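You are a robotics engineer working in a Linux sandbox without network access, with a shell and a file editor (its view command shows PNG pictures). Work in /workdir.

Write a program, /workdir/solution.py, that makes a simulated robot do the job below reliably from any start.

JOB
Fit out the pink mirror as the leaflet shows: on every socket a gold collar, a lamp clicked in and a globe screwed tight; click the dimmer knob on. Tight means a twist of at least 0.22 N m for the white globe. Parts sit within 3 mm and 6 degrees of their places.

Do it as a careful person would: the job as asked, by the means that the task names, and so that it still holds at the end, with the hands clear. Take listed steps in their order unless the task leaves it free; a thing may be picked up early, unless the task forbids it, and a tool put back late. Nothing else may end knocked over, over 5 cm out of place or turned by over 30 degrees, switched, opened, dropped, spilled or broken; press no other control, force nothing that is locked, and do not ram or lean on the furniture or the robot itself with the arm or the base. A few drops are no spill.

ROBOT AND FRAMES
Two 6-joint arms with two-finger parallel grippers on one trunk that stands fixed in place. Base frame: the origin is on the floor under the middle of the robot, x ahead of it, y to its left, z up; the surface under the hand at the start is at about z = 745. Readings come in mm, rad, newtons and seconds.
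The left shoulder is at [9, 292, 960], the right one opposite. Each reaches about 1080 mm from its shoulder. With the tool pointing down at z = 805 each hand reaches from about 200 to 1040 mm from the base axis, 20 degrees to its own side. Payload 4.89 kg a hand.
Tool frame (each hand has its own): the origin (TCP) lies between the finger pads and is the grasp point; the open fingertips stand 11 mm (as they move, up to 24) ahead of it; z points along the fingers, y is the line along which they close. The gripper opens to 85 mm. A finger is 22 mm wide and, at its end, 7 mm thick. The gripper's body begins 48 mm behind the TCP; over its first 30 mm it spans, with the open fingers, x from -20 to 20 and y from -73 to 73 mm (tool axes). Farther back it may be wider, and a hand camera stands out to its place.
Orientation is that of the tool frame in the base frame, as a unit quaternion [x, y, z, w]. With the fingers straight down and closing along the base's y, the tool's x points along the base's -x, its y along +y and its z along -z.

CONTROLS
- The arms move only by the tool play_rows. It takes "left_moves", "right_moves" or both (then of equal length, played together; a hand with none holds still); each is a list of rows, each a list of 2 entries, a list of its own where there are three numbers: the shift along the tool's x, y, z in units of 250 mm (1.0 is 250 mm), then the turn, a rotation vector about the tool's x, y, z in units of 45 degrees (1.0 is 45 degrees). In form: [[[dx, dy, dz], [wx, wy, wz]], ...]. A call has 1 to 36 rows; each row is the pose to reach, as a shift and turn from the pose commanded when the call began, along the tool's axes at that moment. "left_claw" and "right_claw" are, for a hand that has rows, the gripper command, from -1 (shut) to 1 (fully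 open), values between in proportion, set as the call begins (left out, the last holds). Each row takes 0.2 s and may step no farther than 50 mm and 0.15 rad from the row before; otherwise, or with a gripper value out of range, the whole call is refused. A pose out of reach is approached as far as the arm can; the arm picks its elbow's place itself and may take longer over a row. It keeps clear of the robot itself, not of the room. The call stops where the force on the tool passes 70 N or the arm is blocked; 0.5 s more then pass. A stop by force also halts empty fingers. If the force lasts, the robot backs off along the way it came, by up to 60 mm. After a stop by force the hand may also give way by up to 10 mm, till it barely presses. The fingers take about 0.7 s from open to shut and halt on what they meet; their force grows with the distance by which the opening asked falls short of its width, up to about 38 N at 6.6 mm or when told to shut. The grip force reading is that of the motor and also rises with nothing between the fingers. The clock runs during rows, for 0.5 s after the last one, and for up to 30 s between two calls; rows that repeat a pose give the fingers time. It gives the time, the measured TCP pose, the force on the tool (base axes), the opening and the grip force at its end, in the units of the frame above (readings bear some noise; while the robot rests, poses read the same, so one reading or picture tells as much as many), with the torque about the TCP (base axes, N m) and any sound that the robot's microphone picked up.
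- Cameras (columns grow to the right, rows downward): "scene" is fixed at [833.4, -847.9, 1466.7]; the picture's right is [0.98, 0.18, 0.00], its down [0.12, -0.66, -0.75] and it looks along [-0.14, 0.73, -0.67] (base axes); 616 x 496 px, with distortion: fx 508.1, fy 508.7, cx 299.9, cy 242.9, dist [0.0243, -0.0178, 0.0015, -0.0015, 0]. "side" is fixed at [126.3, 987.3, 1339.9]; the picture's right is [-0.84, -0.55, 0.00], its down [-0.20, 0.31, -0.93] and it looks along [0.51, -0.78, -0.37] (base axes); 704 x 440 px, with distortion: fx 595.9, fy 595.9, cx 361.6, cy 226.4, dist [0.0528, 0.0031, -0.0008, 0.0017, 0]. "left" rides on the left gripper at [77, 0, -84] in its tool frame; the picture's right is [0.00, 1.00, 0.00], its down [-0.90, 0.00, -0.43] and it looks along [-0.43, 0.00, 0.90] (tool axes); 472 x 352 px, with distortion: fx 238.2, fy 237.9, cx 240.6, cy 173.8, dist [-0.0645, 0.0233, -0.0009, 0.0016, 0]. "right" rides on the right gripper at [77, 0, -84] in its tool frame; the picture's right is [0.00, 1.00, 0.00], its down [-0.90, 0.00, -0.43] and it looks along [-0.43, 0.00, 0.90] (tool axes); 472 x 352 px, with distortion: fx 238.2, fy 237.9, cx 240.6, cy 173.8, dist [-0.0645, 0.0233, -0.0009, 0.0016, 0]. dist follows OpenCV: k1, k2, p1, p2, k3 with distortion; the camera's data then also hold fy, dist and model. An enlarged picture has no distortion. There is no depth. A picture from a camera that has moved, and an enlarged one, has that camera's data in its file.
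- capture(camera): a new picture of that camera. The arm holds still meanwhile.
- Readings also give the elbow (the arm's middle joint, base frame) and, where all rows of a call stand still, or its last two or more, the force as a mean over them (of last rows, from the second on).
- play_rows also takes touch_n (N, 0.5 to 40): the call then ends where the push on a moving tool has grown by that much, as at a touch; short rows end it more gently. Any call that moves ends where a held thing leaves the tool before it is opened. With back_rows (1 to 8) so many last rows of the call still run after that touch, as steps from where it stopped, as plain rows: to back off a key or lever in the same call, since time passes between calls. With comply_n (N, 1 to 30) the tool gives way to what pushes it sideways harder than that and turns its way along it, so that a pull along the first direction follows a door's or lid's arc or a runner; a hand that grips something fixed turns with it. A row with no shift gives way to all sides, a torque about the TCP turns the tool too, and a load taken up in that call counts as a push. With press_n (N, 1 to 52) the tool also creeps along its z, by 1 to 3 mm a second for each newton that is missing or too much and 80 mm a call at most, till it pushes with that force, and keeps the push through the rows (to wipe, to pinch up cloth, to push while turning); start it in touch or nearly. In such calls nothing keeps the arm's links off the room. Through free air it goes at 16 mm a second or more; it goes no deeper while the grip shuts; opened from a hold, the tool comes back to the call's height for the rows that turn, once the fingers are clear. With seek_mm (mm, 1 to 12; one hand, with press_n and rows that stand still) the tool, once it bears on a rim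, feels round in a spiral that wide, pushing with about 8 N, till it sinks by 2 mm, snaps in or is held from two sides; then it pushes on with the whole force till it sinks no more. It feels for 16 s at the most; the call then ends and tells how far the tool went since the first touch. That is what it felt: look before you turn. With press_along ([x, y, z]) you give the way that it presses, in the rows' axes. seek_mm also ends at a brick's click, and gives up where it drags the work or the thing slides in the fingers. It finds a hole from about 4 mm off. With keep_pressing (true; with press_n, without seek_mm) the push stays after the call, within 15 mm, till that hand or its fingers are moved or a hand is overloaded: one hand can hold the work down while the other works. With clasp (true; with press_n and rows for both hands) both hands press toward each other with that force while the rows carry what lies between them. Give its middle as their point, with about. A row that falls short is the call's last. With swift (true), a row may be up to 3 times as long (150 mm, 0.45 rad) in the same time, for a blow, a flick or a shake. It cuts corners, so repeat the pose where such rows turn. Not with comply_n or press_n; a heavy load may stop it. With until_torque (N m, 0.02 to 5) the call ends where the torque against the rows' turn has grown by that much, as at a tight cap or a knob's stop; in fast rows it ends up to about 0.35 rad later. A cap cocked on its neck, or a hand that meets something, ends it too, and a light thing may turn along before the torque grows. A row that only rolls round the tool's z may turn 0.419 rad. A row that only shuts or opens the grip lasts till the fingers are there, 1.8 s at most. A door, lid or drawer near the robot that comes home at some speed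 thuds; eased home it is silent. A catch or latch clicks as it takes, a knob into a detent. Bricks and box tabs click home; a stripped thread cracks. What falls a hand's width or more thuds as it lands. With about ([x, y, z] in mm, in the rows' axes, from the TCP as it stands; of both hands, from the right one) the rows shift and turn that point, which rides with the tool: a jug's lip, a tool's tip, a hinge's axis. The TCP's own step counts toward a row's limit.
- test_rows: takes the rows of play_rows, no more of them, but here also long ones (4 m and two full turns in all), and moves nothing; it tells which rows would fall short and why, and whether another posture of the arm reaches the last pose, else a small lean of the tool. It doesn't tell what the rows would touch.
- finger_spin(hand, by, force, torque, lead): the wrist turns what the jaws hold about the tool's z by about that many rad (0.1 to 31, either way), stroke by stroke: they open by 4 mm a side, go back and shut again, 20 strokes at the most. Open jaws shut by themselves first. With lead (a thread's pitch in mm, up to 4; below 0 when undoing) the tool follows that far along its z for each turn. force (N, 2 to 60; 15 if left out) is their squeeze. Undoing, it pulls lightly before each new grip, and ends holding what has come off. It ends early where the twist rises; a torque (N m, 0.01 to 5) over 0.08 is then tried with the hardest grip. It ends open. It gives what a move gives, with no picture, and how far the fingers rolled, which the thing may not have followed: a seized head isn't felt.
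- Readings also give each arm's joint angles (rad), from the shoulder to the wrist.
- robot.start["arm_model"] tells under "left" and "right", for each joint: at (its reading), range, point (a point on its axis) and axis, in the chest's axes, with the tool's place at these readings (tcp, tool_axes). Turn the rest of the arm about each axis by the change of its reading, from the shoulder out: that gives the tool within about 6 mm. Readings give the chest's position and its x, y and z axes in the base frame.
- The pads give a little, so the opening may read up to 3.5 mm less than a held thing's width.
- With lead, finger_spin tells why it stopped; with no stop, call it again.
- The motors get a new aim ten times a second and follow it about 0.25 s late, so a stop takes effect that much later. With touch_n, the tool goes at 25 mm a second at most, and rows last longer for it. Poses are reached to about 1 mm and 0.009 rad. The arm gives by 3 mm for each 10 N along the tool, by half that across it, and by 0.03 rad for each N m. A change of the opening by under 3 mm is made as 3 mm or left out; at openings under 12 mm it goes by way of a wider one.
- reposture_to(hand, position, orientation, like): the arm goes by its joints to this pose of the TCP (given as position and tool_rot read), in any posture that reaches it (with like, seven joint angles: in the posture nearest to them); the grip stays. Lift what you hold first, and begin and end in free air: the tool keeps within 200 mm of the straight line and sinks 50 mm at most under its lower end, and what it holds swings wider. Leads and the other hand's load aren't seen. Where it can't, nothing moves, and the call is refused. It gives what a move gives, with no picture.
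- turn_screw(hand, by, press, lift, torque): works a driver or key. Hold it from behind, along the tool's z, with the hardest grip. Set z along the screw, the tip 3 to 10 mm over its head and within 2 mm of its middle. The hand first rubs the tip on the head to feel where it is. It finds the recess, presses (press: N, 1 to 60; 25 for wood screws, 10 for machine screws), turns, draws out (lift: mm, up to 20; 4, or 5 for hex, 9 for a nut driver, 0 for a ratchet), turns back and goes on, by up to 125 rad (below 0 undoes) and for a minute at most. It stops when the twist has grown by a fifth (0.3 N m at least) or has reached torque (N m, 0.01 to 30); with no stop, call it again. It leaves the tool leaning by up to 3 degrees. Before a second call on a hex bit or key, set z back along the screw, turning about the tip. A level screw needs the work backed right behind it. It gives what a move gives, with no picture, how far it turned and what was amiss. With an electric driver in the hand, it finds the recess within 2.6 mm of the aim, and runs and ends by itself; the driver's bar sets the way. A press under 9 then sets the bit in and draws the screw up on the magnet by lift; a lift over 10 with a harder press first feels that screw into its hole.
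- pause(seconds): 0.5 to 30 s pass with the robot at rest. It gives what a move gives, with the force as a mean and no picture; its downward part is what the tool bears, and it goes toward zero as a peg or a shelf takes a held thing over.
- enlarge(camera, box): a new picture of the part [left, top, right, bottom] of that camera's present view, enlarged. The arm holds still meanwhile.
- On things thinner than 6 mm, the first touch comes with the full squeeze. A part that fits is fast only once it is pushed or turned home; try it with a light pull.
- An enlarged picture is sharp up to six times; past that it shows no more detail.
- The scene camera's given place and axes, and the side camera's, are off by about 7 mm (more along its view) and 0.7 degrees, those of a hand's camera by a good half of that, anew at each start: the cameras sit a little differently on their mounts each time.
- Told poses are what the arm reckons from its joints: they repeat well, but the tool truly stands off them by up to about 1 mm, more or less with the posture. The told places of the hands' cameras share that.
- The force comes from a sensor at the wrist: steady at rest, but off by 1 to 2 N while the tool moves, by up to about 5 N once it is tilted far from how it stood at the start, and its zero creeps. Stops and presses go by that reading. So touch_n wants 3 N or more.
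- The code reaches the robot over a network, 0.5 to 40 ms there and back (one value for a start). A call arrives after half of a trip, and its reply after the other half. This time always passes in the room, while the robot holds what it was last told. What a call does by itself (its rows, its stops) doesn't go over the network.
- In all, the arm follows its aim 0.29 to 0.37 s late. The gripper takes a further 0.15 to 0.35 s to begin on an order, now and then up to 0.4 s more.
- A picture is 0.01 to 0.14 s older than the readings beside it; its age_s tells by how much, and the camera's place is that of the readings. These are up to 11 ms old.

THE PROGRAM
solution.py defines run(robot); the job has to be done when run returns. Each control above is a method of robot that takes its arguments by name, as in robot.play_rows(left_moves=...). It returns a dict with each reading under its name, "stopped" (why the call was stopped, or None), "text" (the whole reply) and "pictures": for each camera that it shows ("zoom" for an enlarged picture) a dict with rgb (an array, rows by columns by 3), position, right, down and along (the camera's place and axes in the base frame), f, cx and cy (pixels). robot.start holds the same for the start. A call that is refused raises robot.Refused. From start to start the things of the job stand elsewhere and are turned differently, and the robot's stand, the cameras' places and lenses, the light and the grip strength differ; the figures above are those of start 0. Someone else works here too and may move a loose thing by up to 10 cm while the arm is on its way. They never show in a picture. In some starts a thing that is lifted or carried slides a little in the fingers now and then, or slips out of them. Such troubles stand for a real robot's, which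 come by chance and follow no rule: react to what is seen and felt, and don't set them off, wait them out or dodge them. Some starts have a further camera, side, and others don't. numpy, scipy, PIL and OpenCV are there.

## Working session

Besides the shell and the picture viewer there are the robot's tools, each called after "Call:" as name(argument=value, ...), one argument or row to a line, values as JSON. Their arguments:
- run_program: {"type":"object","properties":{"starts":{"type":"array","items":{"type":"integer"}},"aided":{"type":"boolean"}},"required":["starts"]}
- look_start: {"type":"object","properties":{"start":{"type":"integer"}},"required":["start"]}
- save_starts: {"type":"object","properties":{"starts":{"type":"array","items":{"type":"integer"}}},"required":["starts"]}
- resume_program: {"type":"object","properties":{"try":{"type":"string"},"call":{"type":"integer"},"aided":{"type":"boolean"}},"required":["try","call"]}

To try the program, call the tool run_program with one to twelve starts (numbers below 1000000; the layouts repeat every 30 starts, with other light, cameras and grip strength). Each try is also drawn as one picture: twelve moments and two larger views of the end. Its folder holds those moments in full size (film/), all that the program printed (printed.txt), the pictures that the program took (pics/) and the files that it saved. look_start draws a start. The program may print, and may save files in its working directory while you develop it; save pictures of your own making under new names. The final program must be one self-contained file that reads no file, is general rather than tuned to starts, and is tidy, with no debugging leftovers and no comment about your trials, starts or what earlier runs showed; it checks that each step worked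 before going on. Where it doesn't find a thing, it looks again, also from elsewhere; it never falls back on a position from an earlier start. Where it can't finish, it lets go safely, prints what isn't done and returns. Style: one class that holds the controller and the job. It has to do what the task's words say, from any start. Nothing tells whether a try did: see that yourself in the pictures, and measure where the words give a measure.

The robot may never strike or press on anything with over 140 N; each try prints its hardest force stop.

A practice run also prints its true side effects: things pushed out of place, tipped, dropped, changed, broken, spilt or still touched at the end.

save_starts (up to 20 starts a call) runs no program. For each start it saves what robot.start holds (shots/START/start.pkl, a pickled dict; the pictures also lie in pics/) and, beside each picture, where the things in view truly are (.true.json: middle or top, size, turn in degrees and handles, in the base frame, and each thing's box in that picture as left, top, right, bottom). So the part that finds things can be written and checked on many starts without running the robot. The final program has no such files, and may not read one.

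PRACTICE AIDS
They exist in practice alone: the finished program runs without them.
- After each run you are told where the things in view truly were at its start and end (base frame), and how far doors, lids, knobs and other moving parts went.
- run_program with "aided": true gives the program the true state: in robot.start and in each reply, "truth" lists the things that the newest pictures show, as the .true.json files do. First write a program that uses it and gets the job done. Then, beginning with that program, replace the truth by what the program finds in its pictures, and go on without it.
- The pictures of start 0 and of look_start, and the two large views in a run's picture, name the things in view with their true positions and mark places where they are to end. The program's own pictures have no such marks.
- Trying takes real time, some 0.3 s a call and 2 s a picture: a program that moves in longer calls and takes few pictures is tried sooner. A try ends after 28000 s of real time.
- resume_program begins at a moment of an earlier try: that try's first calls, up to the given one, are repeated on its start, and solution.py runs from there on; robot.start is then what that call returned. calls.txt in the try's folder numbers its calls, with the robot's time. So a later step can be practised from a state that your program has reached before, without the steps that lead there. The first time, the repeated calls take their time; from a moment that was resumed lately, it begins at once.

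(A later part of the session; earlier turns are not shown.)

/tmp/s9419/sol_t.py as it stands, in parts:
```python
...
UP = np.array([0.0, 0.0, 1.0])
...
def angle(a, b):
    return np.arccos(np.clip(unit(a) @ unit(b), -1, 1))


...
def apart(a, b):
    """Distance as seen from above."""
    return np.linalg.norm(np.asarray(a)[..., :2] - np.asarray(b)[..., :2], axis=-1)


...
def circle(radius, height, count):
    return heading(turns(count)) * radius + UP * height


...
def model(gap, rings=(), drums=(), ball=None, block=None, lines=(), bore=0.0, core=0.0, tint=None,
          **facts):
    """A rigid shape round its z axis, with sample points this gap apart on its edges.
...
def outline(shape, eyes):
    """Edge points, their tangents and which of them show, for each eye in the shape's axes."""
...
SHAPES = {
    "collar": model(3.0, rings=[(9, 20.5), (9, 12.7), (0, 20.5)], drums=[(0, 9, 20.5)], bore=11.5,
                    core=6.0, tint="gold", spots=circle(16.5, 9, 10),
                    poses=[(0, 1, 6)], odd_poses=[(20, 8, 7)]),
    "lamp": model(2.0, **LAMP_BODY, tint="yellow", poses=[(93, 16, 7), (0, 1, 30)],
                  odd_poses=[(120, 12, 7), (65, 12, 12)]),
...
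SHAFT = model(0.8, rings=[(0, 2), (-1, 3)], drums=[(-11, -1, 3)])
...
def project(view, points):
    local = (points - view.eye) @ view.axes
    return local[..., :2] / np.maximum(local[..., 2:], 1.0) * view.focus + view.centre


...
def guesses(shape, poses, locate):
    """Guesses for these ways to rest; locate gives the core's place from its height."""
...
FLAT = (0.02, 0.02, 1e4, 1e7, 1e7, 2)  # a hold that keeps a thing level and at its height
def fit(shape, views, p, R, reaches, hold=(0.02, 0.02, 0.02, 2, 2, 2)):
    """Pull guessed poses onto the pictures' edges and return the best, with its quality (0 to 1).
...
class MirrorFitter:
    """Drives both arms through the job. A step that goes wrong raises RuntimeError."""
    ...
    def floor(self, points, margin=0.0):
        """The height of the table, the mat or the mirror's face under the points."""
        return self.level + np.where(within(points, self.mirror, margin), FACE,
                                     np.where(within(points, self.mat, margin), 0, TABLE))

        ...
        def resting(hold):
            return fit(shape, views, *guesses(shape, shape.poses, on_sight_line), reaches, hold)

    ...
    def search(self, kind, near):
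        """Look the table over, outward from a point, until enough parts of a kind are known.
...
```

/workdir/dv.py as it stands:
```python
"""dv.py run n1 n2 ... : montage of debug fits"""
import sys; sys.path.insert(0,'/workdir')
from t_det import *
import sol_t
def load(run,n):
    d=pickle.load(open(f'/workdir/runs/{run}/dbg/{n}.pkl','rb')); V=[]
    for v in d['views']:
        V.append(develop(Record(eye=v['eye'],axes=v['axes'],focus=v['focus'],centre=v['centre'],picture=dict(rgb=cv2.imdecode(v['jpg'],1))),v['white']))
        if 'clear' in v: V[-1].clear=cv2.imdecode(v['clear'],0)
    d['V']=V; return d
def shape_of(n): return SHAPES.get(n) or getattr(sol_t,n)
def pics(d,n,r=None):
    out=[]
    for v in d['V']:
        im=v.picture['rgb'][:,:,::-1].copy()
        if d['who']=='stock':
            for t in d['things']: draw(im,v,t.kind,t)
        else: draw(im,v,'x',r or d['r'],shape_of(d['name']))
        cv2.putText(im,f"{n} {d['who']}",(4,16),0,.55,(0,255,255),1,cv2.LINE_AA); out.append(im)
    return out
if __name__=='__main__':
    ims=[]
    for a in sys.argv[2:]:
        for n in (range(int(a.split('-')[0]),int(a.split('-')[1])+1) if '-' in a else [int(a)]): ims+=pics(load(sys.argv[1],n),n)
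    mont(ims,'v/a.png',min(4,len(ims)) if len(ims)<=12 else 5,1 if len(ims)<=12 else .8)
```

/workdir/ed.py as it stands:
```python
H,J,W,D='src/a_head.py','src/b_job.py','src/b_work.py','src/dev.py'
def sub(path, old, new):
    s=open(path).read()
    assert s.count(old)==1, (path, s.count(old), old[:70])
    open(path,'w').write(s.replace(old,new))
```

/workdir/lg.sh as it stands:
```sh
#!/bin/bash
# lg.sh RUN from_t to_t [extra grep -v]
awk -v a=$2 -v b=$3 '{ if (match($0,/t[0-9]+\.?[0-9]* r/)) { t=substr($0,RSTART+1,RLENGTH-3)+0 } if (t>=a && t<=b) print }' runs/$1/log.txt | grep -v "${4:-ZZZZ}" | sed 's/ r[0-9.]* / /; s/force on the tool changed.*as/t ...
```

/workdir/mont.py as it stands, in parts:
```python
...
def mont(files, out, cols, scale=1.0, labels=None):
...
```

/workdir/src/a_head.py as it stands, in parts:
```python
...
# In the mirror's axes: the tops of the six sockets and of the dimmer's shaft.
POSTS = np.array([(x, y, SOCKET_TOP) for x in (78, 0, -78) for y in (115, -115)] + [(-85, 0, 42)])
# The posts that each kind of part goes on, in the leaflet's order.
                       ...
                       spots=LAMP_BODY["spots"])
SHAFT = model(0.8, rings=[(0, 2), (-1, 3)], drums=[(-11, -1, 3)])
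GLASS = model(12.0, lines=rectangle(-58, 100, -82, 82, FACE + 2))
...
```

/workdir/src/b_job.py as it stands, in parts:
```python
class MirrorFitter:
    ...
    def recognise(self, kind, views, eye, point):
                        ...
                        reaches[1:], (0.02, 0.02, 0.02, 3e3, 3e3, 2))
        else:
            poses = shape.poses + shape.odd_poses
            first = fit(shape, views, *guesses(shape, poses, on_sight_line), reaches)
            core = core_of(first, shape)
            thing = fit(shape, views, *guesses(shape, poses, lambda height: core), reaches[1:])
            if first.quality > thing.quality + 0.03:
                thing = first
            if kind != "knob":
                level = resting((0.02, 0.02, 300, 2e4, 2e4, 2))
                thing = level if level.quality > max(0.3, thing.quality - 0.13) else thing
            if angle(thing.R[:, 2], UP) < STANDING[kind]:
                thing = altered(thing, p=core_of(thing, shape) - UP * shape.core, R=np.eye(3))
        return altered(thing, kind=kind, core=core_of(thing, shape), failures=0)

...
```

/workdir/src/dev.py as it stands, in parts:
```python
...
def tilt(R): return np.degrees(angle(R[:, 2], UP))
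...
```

View /workdir/v/a.png

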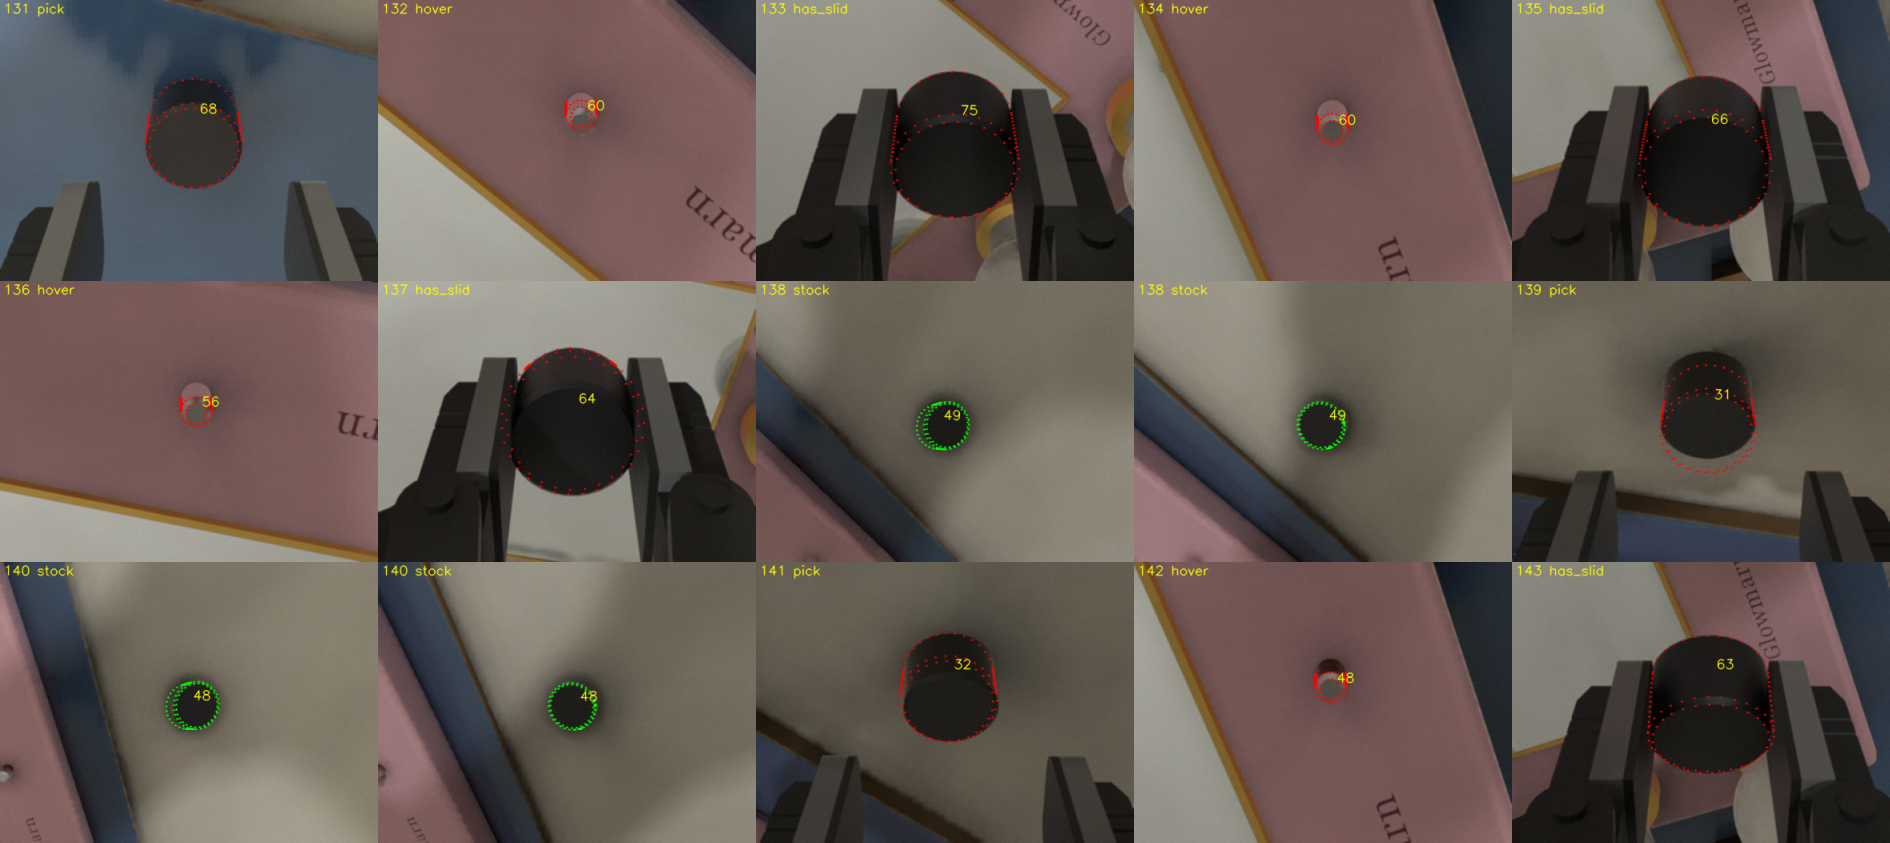

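```bash
cd /workdir && cat > t_shaft.py <<'E'
import sys,glob,re
from dv import *
S2=model(0.8, rings=[(0, 2), (-1, 3), (-12, 3)], drums=[(-12, -1, 3)])
S3=model(0.8, rings=[(0, 2), (-1, 3), (-11.3, 3)], drums=[(-11.3, -1, 3)])
ims=[]
for L in sorted(glob.glob('runs/0[23]*/log.txt')):
    run=L.split('/')[1]; T=open(L).read()
    for m in re.finditer(r'FIT(\d+) hover SHAFT q(\S+)',T):
        n=int(m[1]); d=load(run,n); p,R=d['p'],d['R']; p0=p.mean(0)
        rest=T[m.end():]; sh=re.findall(r'short (\S+)',rest)[1]
        pr=re.search(r'press<click_in .*? p\[(.*?)\] F\[(.*?)\]',rest); lo=re.search(r'feel<lower .*? p\[(.*?)\]',rest)
        dv_=np.array(pr[1].split(),float)-np.array(lo[1].split(),float)
        a=fit(S2,d['V'],p,R,(1.5,.8,.4),FLAT); b=fit(S3,d['V'],p,R,(1.5,.8,.4),FLAT)
        print(run,n,'old',(d['r'].p-p0)[:2],'%.2f'%d['r'].quality,'new-old',(a.p-d['r'].p)[:2],'%.2f'%a.quality,(b.p-d['r'].p)[:2],'%.2f'%b.quality,'short',sh,'moved',dv_[:2],'F',pr[2])
        v=d['V'][0]; im=v.picture['rgb'][:,:,::-1].copy(); u=project(v,a.p).astype(int)
        im=cv2.resize(im[max(0,u[1]-45):u[1]+35,u[0]-40:u[0]+40],(240,240),interpolation=cv2.INTER_CUBIC)
        Lc,_,s=outline(S2,(a.R.T@(v.eye-a.p))[None])
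        for w in project(v,Lc[s>0]@a.R.T+a.p): cv2.circle(im,tuple((((w-[u[0]-40,u[1]-45])+.5)*3-.5).astype(int)),0,(0,0,255),-1)
        ims.append(im)
mont(ims,'v/a.png',8,1)
E
python3 t_shaft.py
```

```text
Traceback (most recent call last):
  File "/workdir/t_shaft.py", line 12, in <module>
    dv_=np.array(pr[1].split(),float)-np.array(lo[1].split(),float)
        ~~~~~~~~^^^^^^^^^^^^^^^^^^^^^
ValueError: could not convert string to float: '620.2,'
```

View /workdir/v/a.png

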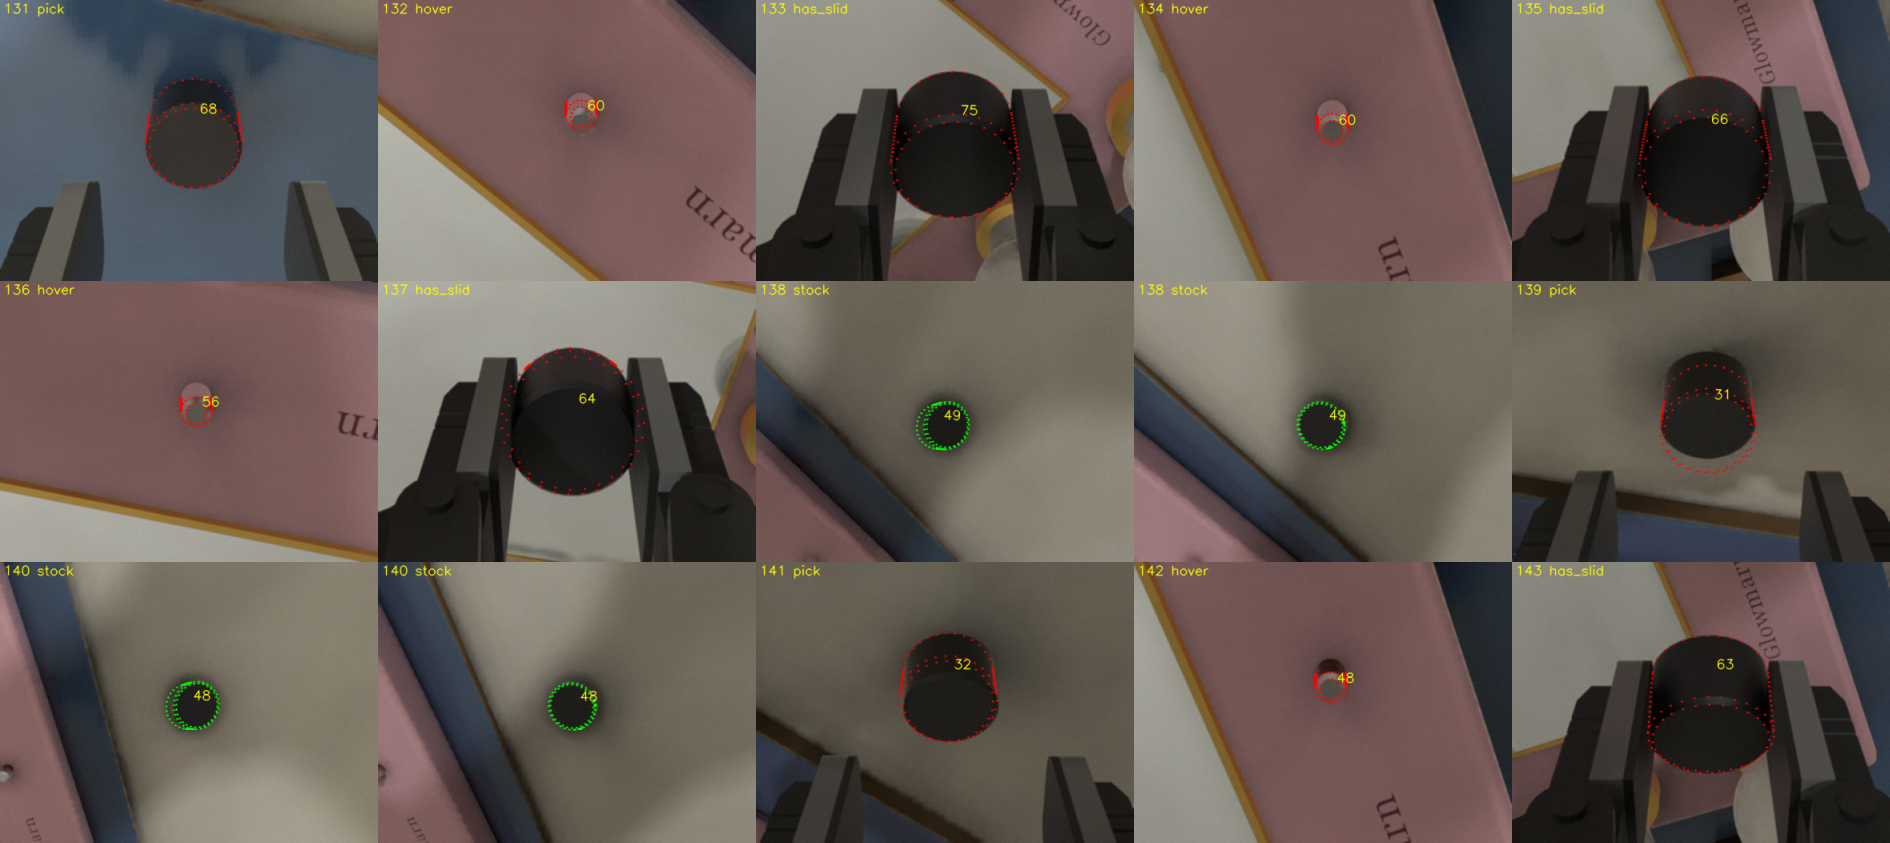

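```bash
cd /workdir && sed -i "s/T=open(L).read()/T=open(L).read().replace(',','')/; s/sh=re.findall(r'short (\\\\S+)',rest)\[1\]/sh=(re.findall(r'short (\\\\S+)',rest)+['?','?'])[1]/" t_shaft.py && python3 - <<'E'
s=open('/workdir/t_shaft.py').read()
s=s.replace("        dv_=","        if not pr: continue\n        dv_=")
open('/workdir/t_shaft.py','w').write(s)
E
python3 t_shaft.py
```

```text
020_start46 352 old [-0.  -0.9] 0.69 new-old [0. 0.] 0.69 [-0. -0.] 0.67 short 12.3 moved [-0.1  0. ] F -5.5 -7.1 24.1
021_start63 132 old [-1.7  0.2] 0.70 new-old [ 0. -0.] 0.72 [-0. -0.] 0.70 short 11.8 moved [-0.2  0.5] F -3.5 0.3 7.0
022_start37 137 old [-0.  -1.7] 0.68 new-old [ 0. -0.] 0.69 [-0. -0.] 0.66 short 11.2 moved [0.4 0.2] F -9.4 -2.2 24.4
023_start66 145 old [-0.4  0. ] 0.66 new-old [0. 0.] 0.68 [-0. -0.] 0.66 short 12.1 moved [0.6 0.2] F -9.0 -1.7 24.4
024_start75 134 old [-1.8  1.4] 0.65 new-old [0. 0.] 0.66 [-0. -0.] 0.64 short 9.3 moved [0.8 0.9] F -3.2 -3.5 22.0
030_start62 147 old [-0.7 -1.6] 0.65 new-old [ 0. -0.] 0.61 [-0.  0.] 0.62 short 11.3 moved [0.4 0.1] F -5.7 -1.9 24.6
031_start55 142 old [-1.2  0.6] 0.70 new-old [0. 0.] 0.73 [-0. -0.] 0.71 short 0.2 moved [0.5 0.4] F -3.8 -1.7 24.7
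031_start58 131 old [-1.3  0.1] 0.66 new-old [0. 0.] 0.62 [-0. -0.] 0.62 short 0.5 moved [-0.1  0.2] F -5.6 -3.7 24.4
032_start103 154 old [-1.  -0.5] 0.67 new-old [0. 0.] 0.60 [0. 0.] 0.63 short -0.2 moved [0.2 0.1] F -5.9 3.0 24.3
032_start56 150 old [-1.1 -0.2] 0.67 new-old [-0. -0.] 0.63 [-0.  0.] 0.62 short 9.6 moved [-0.2 -0.5] F -7.0 4.5 23.5
036_start34 133 old [-1.4 -0.2] 0.76 new-old [ 0. -0.] 0.76 [-0. -0.] 0.75 short 9.1 moved [-0.6  0.3] F -6.8 -2.4 23.4
036_start41 145 old [-2.1 -0. ] 0.57 new-old [ 0. -0.] 0.58 [-0. -0.] 0.56 short -0.1 moved [0.6 0. ] F -2.5 -5.7 24.1
037_start31 138 old [-1.6  0.1] 0.74 new-old [ 0. -0.] 0.73 [-0.  0.] 0.73 short -0.2 moved [ 0.7 -0.3] F -1.4 1.5 24.7
037_start35 137 old [-1.2  0.2] 0.70 new-old [0. 0.] 0.71 [-0.  -0.1] 0.69 short 0.1 moved [0.1 0.3] F -4.2 -3.9 24.2
037_start38 135 old [-1.1 -0.5] 0.74 new-old [0. 0.] 0.74 [-0. -0.] 0.73 short 0.3 moved [0.3 0.1] F -4.3 -1.7 23.8
037_start39 136 old [-0.7 -2.3] 0.73 new-old [ 0. -0.] 0.74 [-0. -0.] 0.72 short 0.3 moved [-0.1  0.1] F -4.6 -0.7 26.2
037_start40 137 old [-0.5 -0.7] 0.66 new-old [0. 0.] 0.64 [-0. -0.] 0.64 short 0.1 moved [0.3 0.5] F -5.4 -0.9 24.8
037_start42 143 old [-2.3 -1. ] 0.73 new-old [0. 0.] 0.72 [-0. -0.] 0.72 short 0.3 moved [0.6 0.5] F -5.1 -2.6 24.6
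038_start30 136 old [-0.9  2.5] 0.62 new-old [ 0. -0.] 0.62 [-0. -0.] 0.60 short 0.2 moved [0.4 0.3] F -2.5 -1.9 23.5
038_start44 137 old [-0.6  0. ] 0.58 new-old [ 0. -0.] 0.61 [-0. -0.] 0.59 short 0.5 moved [0.  0.2] F -3.9 -4.6 23.9
038_start47 137 old [-1.4 -1.3] 0.68 new-old [-0. -0.] 0.70 [-0. -0.] 0.67 short 9.4 moved [-0.4  0.7] F -6.9 -1.4 24.1
038_start48 136 old [-2.2  0.4] 0.75 new-old [-0. -0.] 0.68 [-0.  0.] 0.68 short -0.5 moved [0.4 0. ] F -6.8 3.8 26.2
038_start49 141 old [-1.2 -0.5] 0.69 new-old [ 0. -0.] 0.70 [-0. -0.] 0.69 short 0.2 moved [-0.1  0.4] F -6.2 -2.0 24.7
038_start50 132 old [-2.1  0.5] 0.54 new-old [ 0. -0.] 0.58 [-0. -0.] 0.57 short 10.1 moved [0.  0.1] F -5.8 -2.1 23.6
038_start51 141 old [-1.7  0.5] 0.80 new-old [ 0. -0.] 0.81 [-0.  0.] 0.80 short 0.6 moved [ 0.5 -0.2] F -5.8 3.9 26.0
038_start52 141 old [-1.4  0.7] 0.68 new-old [0. 0.] 0.69 [-0. -0.] 0.68 short 9.2 moved [ 0.1 -0.2] F -5.5 -5.4 24.8
038_start53 132 old [-3.2 -0.7] 0.61 new-old [1.  0.9] 0.60 [1.  0.9] 0.59 short 10.3 moved [1.7 1.6] F 1.0 2.2 15.4
038_start53 134 old [-0.5  0.4] 0.60 new-old [ 0. -0.] 0.62 [-0.  -0.1] 0.60 short 0.9 moved [0.  0.1] F -6.3 -5.7 25.2
038_start53 136 old [-0.1  0.4] 0.57 new-old [-0.  0.] 0.58 [-0.1 -0. ] 0.56 short 0.6 moved [0.4 0.5] F -4.4 -2.8 24.6
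038_start53 142 old [-0.4 -0.2] 0.49 new-old [0.  0.1] 0.51 [-0. -0.] 0.53 short 0.6 moved [0.4 0.5] F -4.4 -2.8 24.6
038_start54 138 old [-0.8  1.1] 0.65 new-old [ 0. -0.] 0.67 [-0.1  0. ] 0.63 short -0.1 moved [0.4 0.1] F -3.6 -1.6 25.4
038_start57 136 old [-1.4  1.6] 0.60 new-old [0. 0.] 0.63 [-0. -0.] 0.62 short 10.2 moved [ 1.2 -1.3] F -3.3 -6.4 24.9
038_start59 132 old [-1.6 -0.5] 0.77 new-old [-0. -0.] 0.78 [-0. -0.] 0.75 short 0.3 moved [0.8 0. ] F -7.6 -5.4 24.3
```

```bash
cd /workdir && python3 - <<'E'
from ed import *
sub(H,'SHAFT = model(0.8, rings=[(0, 2), (-1, 3)], drums=[(-11, -1, 3)])','SHAFT = model(0.8, rings=[(0, 2), (-1, 3), (-12, 3)], drums=[(-12, -1, 3)])')
sub(H,'[(-85, 0, 42)]','[(-86, 0, 42)]')
E
cat > t_knob.py <<'E'
import sys,glob,re
from dv import *
sh=SHAPES['knob']
for L in sorted(glob.glob('runs/0[23]*/log.txt')):
    run=L.split('/')[1]; T=open(L).read().replace(',','')
    for m in re.finditer(r'STOCK(\d+) .*\n@t\d+ r\d+ pick knob \[(.*?)\] tilt (\d+)',T):
        n=int(m[1]); d=load(run,n); c=np.array(m[2].split(),float)
        t=min([t for t in d['things'] if t.kind=='knob'],key=lambda t:apart(t.core,c))
        j=MirrorFitter.__new__(MirrorFitter); j.level,j.mat,j.mirror=d['level'],d['mat'],d['mirror']
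        fl=j.floor(t.core); eye=d['V'][0].eye
        osl=lambda h: eye+(t.core-eye)*(fl+h-eye[2])/(t.core-eye)[2]
        lv=fit(sh,d['V'],*guesses(sh,[(0,1,8)],osl),(5,3,1.5,.8),(0.02,0.02,300,2e4,2e4,2))
        l2=fit(sh,d['V'],*guesses(sh,sh.poses,osl),(5,3,1.5,.8),(0.02,0.02,300,2e4,2e4,2))
        rest=T[m.end():]; pk=re.search(r'pick knob q(\S+)',rest); hs=re.search(r'has_slid knob (q\S+) .* tilt(\S+)',rest)
        edge=j.floor(t.core,12.5)!=j.floor(t.core,-12.5)
        print(run,n,'edge' if edge else '    ','free tilt %s q%.2f h%.1f'%(m[3],t.quality,t.core[2]-fl),'| level q%.2f'%lv.quality,'| both q%.2f t%.0f'%(l2.quality,np.degrees(angle(l2.R[:,2],UP))),'| pick',pk[1],'slid',hs and hs.groups())
E
python3 t_knob.py
```

```text
020_start46 350      free tilt 0 q0.49 h9.4 | level q0.50 | both q0.50 t0 | pick 0.53 slid None
021_start63 130      free tilt 0 q0.59 h9.0 | level q0.58 | both q0.58 t0 | pick 0.63 slid ('q0.70', '1.1')
022_start37 132      free tilt 0 q0.56 h8.8 | level q0.54 | both q0.54 t0 | pick 0.57 slid ('q0.67', '1.6')
022_start37 135      free tilt 0 q0.55 h9.2 | level q0.55 | both q0.55 t0 | pick 0.59 slid ('q0.67', '1.6')
023_start66 143      free tilt 0 q0.65 h8.7 | level q0.64 | both q0.64 t0 | pick 0.68 slid ('q0.77', '1.1')
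024_start75 132 edge free tilt 27 q0.51 h12.5 | level q0.32 | both q0.37 t28 | pick 0.57 slid ('q0.72', '1.0')
030_start62 145      free tilt 0 q0.65 h8.1 | level q0.64 | both q0.64 t0 | pick 0.74 slid ('q0.46', '4.8')
031_start55 140      free tilt 0 q0.62 h7.9 | level q0.60 | both q0.60 t0 | pick 0.72 slid ('q0.75', '0.6')
031_start58 129 edge free tilt 0 q0.51 h8.2 | level q0.50 | both q0.50 t0 | pick 0.67 slid ('q0.78', '0.4')
032_start103 152      free tilt 0 q0.58 h7.8 | level q0.58 | both q0.58 t0 | pick 0.73 slid ('q0.75', '0.1')
032_start56 148      free tilt 0 q0.45 h8.6 | level q0.44 | both q0.44 t0 | pick 0.59 slid ('q0.73', '0.3')
036_start34 131 edge free tilt 0 q0.50 h8.1 | level q0.49 | both q0.49 t0 | pick 0.65 slid ('q0.77', '0.3')
036_start41 143      free tilt 0 q0.61 h8.1 | level q0.59 | both q0.59 t0 | pick 0.64 slid ('q0.76', '0.6')
037_start31 136      free tilt 0 q0.70 h7.7 | level q0.70 | both q0.70 t0 | pick 0.81 slid ('q0.78', '0.2')
037_start35 135      free tilt 0 q0.50 h7.7 | level q0.51 | both q0.51 t0 | pick 0.67 slid ('q0.75', '0.4')
037_start38 133      free tilt 0 q0.61 h7.5 | level q0.61 | both q0.61 t0 | pick 0.74 slid ('q0.78', '0.4')
037_start39 134      free tilt 0 q0.60 h8.0 | level q0.59 | both q0.59 t0 | pick 0.60 slid ('q0.80', '0.2')
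037_start40 135      free tilt 0 q0.64 h7.7 | level q0.63 | both q0.63 t0 | pick 0.65 slid ('q0.79', '0.2')
037_start42 137      free tilt 0 q0.63 h8.4 | level q0.62 | both q0.62 t0 | pick 0.04 slid ('q0.71', '0.5')
037_start42 141      free tilt 0 q0.58 h7.9 | level q0.60 | both q0.60 t0 | pick 0.70 slid ('q0.71', '0.5')
038_start30 134 edge free tilt 27 q0.45 h13.5 | level q0.32 | both q0.34 t28 | pick 0.45 slid ('q0.67', '2.2')
038_start44 135 edge free tilt 0 q0.61 h7.6 | level q0.62 | both q0.62 t0 | pick 0.63 slid ('q0.75', '0.5')
038_start47 135      free tilt 0 q0.66 h8.1 | level q0.64 | both q0.64 t0 | pick 0.74 slid ('q0.77', '0.2')
038_start48 134      free tilt 0 q0.72 h7.3 | level q0.69 | both q0.69 t0 | pick 0.79 slid ('q0.77', '0.3')
038_start49 139 edge free tilt 0 q0.54 h8.5 | level q0.54 | both q0.54 t0 | pick 0.59 slid ('q0.75', '0.5')
038_start50 130      free tilt 0 q0.54 h8.5 | level q0.51 | both q0.51 t0 | pick 0.61 slid ('q0.67', '0.5')
038_start51 139      free tilt 0 q0.53 h8.2 | level q0.50 | both q0.50 t0 | pick 0.81 slid ('q0.81', '0.2')
038_start52 139      free tilt 0 q0.56 h7.6 | level q0.54 | both q0.54 t0 | pick 0.72 slid ('q0.74', '0.2')
038_start53 130      free tilt 0 q0.52 h7.7 | level q0.51 | both q0.51 t0 | pick 0.68 slid ('q0.75', '0.3')
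038_start53 138      free tilt 16 q0.50 h9.6 | level q0.47 | both q0.47 t0 | pick 0.32 slid ('q0.64', '16.8')
038_start53 140      free tilt 16 q0.48 h9.0 | level q0.44 | both q0.44 t0 | pick 0.33 slid ('q0.64', '16.8')
038_start54 134 edge free tilt 0 q0.58 h7.6 | level q0.57 | both q0.57 t0 | pick 0.71 slid ('q0.80', '0.2')
038_start54 136      free tilt 0 q0.58 h7.9 | level q0.57 | both q0.57 t0 | pick 0.60 slid ('q0.80', '0.2')
038_start57 134      free tilt 20 q0.46 h10.2 | level q0.44 | both q0.44 t0 | pick 0.28 slid ('q0.43', '11.2')
038_start59 130      free tilt 0 q0.51 h8.4 | level q0.50 | both q0.50 t0 | pick 0.68 slid ('q0.68', '0.3')
```

```bash
cd /workdir && python3 - <<'E'
from ed import *
sub(J,'''            if kind != "knob":
                level = resting((0.02, 0.02, 300, 2e4, 2e4, 2))
                thing = level if level.quality > max(0.3, thing.quality - 0.13) else thing
''','''            level = resting((0.02, 0.02, 300, 2e4, 2e4, 2))
            if level.quality > max(0.3, thing.quality - (0.07 if kind == "knob" else 0.13)):
                thing = level
''')
E
W=200 ./lg.sh 038_start44 500 530 'park<|look_down'; W=200 ./lg.sh 038_start54 143 160 'park<|look_down'; W=200 ./lg.sh 038_start59 505 545 'park<|look_down' | grep -A30 'fit_one'
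```

```text
 #322 t501.0 travel<look_down l n4 claw=1.0 p[554.8 108.2 915.5] F[0.6 0.0 -0.3] T0.04 w85.1/0 q-0.23 
 STOCK73 l[592 85 761] 93 q0.58; h[574 110 764] 0 q0.55
@t501 pick lamp [591.5 84.8 760.6] tilt 93 left pass cost 1.8 lean 0 open 28 place 4
 #324 t506.9 travel<pick l n22 claw=-0.34 p[609.1 86.8 827.9] F[-0.7 -0.3 -0.4] T0.01 w28.3/0 q-2.70 
 FIT74 pick lamp q0.64 d[0.2 0.3 0. ] tilt0.1
 #326 t509.8 feel<pick l n10 touch_n=5 p[609.4 87.0 783.6] F[0.3 0.0 -0.3] T0.02 w28.3/0 q-2.70 row 10 (left) touch 
@t510 TROUBLE RuntimeError the fingers met something beside the lamp
 #327 t511.1 set_grip<let_go l n1 claw=-0.03 p[609.3 89.0 783.5] F[-0.7 5.2 -0.7] T-0.03 w40.9/0 q-2.70 ['heard: pop']
 #328 t512.1 let_go<free_hands l n2 p[609.3 86.9 829.6] F[0.5 -0.2 -1.3] T-0.02 w41.2/0 q-2.70 
@t512 fit_one lamp vacant [4 5] known 2 ck 512.1
 #329 t518.0 travel<look_down l n25 claw=1.0 p[614.3 36.8 915.9] F[0.2 -0.1 -0.3] T0.02 w84.8/0 q0.35 
 #331 t519.5 travel<look_down l n4 claw=1.0 p[620.1 126.5 915.7] F[-0.2 -0.9 -0.8] T0.02 w84.8/0 q0.21 
 #333 t521.1 travel<look_down l n4 claw=1.0 p[547.5 85.8 915.8] F[-0.3 -0.5 -0.8] T0.0 w84.8/0 q0.31 
 STOCK75 h[574 110 764] 0 q0.60; l[591 85 761] 93 q0.57; h[574 179 764] 0 q0.40
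@t521 pick lamp [591.5 85. 760.6] tilt 93 left pass cost 1.8 lean 0 open 28 place 4
 #335 t527.4 travel<pick l n25 claw=-0.34 p[609.3 85.0 828.3] F[-0.3 -0.2 -0.3] T0.01 w27.7/0 q-2.69 
 FIT76 pick lamp q0.62 d[0.2 0.1 0. ] tilt0.1
 #111 t143.6 travel<look_down l n4 claw=1.0 p[910.1 346.2 915.3] F[-0.4 0.2 -0.3] T-0.02 w84.9/0 q-0.20 
 STOCK23 c[946 297 756] 18 q0.65; c[940 211 758] 23 q0.63; c[881 303 760] 0 q0.50
@t144 pick collar [881. 303.5 760. ] tilt 0 left fit cost -0.3 lean 0 open 54 place 2
 #113 t146.0 travel<pick l n6 claw=0.27 p[881.5 303.0 825.7] F[-0.5 0.1 0.0] T-0.01 w54.0/0 q-0.28 
 FIT24 pick collar q0.66 d[-0.1 0.2 0. ] tilt0.1
 #115 t148.7 feel<pick l n10 touch_n=5 p[881.2 303.9 778.2] F[-0.5 0.2 0.2] T-0.01 w54.0/0 q-0.28 
 #116 t150.6 set_grip<close_on l n1 claw=-1.0 p[881.2 303.9 778.3] F[-0.6 0.0 0.3] T-0.02 w0.0/18 q-0.28 
@t151 TROUBLE RuntimeError the left hand did not get the collar
 #117 t151.8 set_grip<let_go l n1 claw=-0.25 p[881.2 303.9 778.3] F[-0.5 0.0 -0.1] T-0.02 w32.1/0 q-0.28 
 #118 t152.9 let_go<free_hands l n2 p[880.5 303.7 822.7] F[0.0 0.3 -0.6] T-0.02 w32.1/0 q-0.28 
@t153 fit_one collar vacant [1 2 4 5] known 4 ck 152.9
 #119 t155.8 travel<look_down l n9 claw=1.0 p[875.3 108.9 915.7] F[0.1 0.6 -0.2] T-0.02 w84.9/0 q0.38 
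 #121 t157.3 travel<look_down l n4 claw=1.0 p[861.0 197.3 915.4] F[-0.2 -0.2 -0.6] T-0.01 w84.9/0 q0.27 
 STOCK25 c[845 149 760] 0 q0.50
@t157 pick collar [844.7 148.6 760. ] tilt 0 left fit cost -0.3 lean 0 open 54 place 2
@t510 fit_one lamp vacant [4] known 1 ck 510.1
 #340 t514.9 park<travel l n20 p[450.0 740.1 959.2] F[-0.1 -0.3 0.1] T-0.02 w32.0/0 q-0.27 
 #341 t520.2 travel<look_down r n23 claw=1.0 p[620.3 246.0 912.3] F[-0.4 -0.6 -0.6] T0.0 w85.2/0 q-0.20 
 #343 t521.8 travel<look_down r n4 claw=1.0 p[557.9 293.4 912.6] F[0.1 -0.3 -0.6] T0.01 w84.8/0 q-0.11 
 #345 t523.1 travel<look_down r n3 claw=1.0 p[606.0 291.1 912.6] F[-0.4 -0.6 -0.4] T0.0 w85.2/0 q-0.15 
 STOCK79 l[653 352 760] 93 q0.64; h[673 354 763] 0 q0.59; h[674 283 763] 0 q0.58; h[612 354 763] 0 q0.58
@t523 pick lamp [652.5 352. 759.9] tilt 93 right shift cost 19.1 lean 24 open 21 place None
 #347 t526.3 travel<pick r n8 claw=-0.51 p[640.8 322.5 825.6] F[-1.0 -0.6 0.6] T-0.06 w21.2/0 q-0.53 
 FIT80 pick lamp q0.75 d[ 0.6 -1.4 0. ] tilt0.2
 #349 t529.0 feel<pick r n10 touch_n=5 p[640.1 321.8 780.3] F[-0.5 -0.6 0.3] T-0.04 w21.2/0 q-0.53 
 #350 t530.5 set_grip<close_on r n1 claw=-1.0 p[640.0 321.8 779.2] F[-1.3 -1.4 0.3] T-0.05 w0.0/26 q-0.53 row 1 (right) held thing left the tool; the commanded 
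@t530 TROUBLE RuntimeError the right hand did not get the lamp
 #351 t531.8 set_grip<let_go r n1 claw=-0.25 p[640.0 321.8 779.1] F[-0.5 -0.6 0.3] T-0.03 w32.0/0 q-0.53 
 #352 t532.8 let_go<free_hands r n2 p[634.0 304.1 821.1] F[-0.9 -0.8 0.1] T-0.07 w32.0/0 q-0.54 
@t533 fit_one lamp vacant [4] known 1 ck 532.8
 #353 t535.2 travel<look_down r n8 claw=1.0 p[618.7 269.6 915.2] F[-0.1 -0.5 0.0] T0.01 w85.2/0 q-0.68 
 #355 t536.8 travel<look_down r n4 claw=1.0 p[560.5 310.5 915.2] F[-0.3 -1.0 0.3] T0.0 w85.2/0 q-0.60 
 #357 t538.4 travel<look_down r n4 claw=1.0 p[619.0 275.4 914.8] F[-0.8 -0.4 -0.4] T0.0 w85.2/0 q-0.67 
 STOCK81 h[612 353 763] 0 q0.65; h[674 282 763] 0 q0.62; h[674 354 763] 0 q0.57; l[644 375 760] 93 q0.55
@t538 pick lamp [644.3 374.7 759.9] tilt 93 left shift cost 7.9 lean 0 open 21 place None
```

```bash
cd /workdir && grep -H -E "heard: [^s]" runs/0[23]*/log.txt | cut -c1-220; W=200 ./lg.sh 038_start44 527 545 'park<|look_down'; grep -E '^@.*(install|middle)' runs/038_start44/log.txt | sed -n 13,26p; python3 dv.py 038_start44 73-76
```

```text
runs/036_start41/log.txt:  #171 t217.3 r1.2 travel<hover l n16  p[795.8, 345.7, 908.4] F[-0.4, 1.0, 0.1] T0.03 w0.0/16 q-0.18 row 5 (left) held thing left the tool; the commanded p ['heard: thud']
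runs/036_start41/log.txt:  #185 t236.8 r1.3 travel<hover l n15  p[756.3, 279.2, 909.5] F[0.3, 0.7, 0.4] T0.0 w0.0/21 q-0.04 row 6 (left) held thing left the tool; the commanded p ['heard: thud']
runs/038_start44/log.txt:  #327 t511.1 r3.2 set_grip<let_go l n1 claw=-0.03 p[609.3, 89.0, 783.5] F[-0.7, 5.2, -0.7] T-0.03 w40.9/0 q-2.70  ['heard: pop']
 #335 t527.4 travel<pick l n25 claw=-0.34 p[609.3 85.0 828.3] F[-0.3 -0.2 -0.3] T0.01 w27.7/0 q-2.69 
 FIT76 pick lamp q0.62 d[0.2 0.1 0. ] tilt0.1
 #337 t530.2 feel<pick l n10 touch_n=5 p[610.1 86.8 780.5] F[-0.8 1.6 2.7] T0.0 w27.7/1 q-2.70 
 #338 t531.6 set_grip<close_on l n1 claw=-1.0 p[610.3 86.9 779.1] F[0.0 -0.6 -0.1] T0.04 w14.8/38 q-2.69 
 #339 t532.5 pick<pick l n1 p[609.6 87.0 824.7] F[0.2 -0.6 -1.3] T0.0 w14.8/38 q-2.69 
@t532 held left [-0.7 0. 17.6] axis [-57.2 -0.3 3.1] blade 0
 #340 t536.2 travel<hand_over l n15 p[429.9 10.7 900.4] F[0.4 0.6 -0.2] T0.0 w14.8/38 q-1.21 
 #341 t540.5 hand_over r n18 claw=-0.29 p[428.7 -66.8 951.0] F[-1.6 -2.9 1.2] T-0.15 w30.5/0 q0.17 
 FIT77 gauge lamp q0.61 d[-0.6 0. -2.2] tilt0.8
 #344 t544.1 settle<hand_over r n4 touch_n=8 p[428.5 -29.5 911.9] F[-1.9 -2.4 1.7] T-0.18 w30.5/0 q0.30 
@t323 r413 install right 0 ck 323.4
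@t333 r426 middle [683.1  24.7 803.6] off [0.3 0.1 0. ]
@t372 r480 install left 1 ck 371.9
@t381 r491 middle [ 682.1 -205.2  803.6] off [-0.1  0.1  0. ]
@t428 r553 install right 2 ck 428.1
@t438 r565 middle [605.   24.7 803.6] off [ 0.2 -0.1  0. ]
@t476 r615 install left 3 ck 476.3
@t486 r628 middle [ 604.4 -205.4  803.6] off [ 0.  -0.1  0. ]
@t550 r698 install right 4 ck 549.7
@t559 r710 middle [527.6  24.  803.6] off [ 0.3 -0.4  0. ]
@t627 r788 install right 5 ck 627.4
@t636 r798 middle [ 527.2 -205.8  803.6] off [ 0.2 -0.1  0. ]
@t686 r859 install left 0 ck 686.2
@t695 r868 middle [682.6  24.1 803.6] off [-0.4  0.1  0. ]
```

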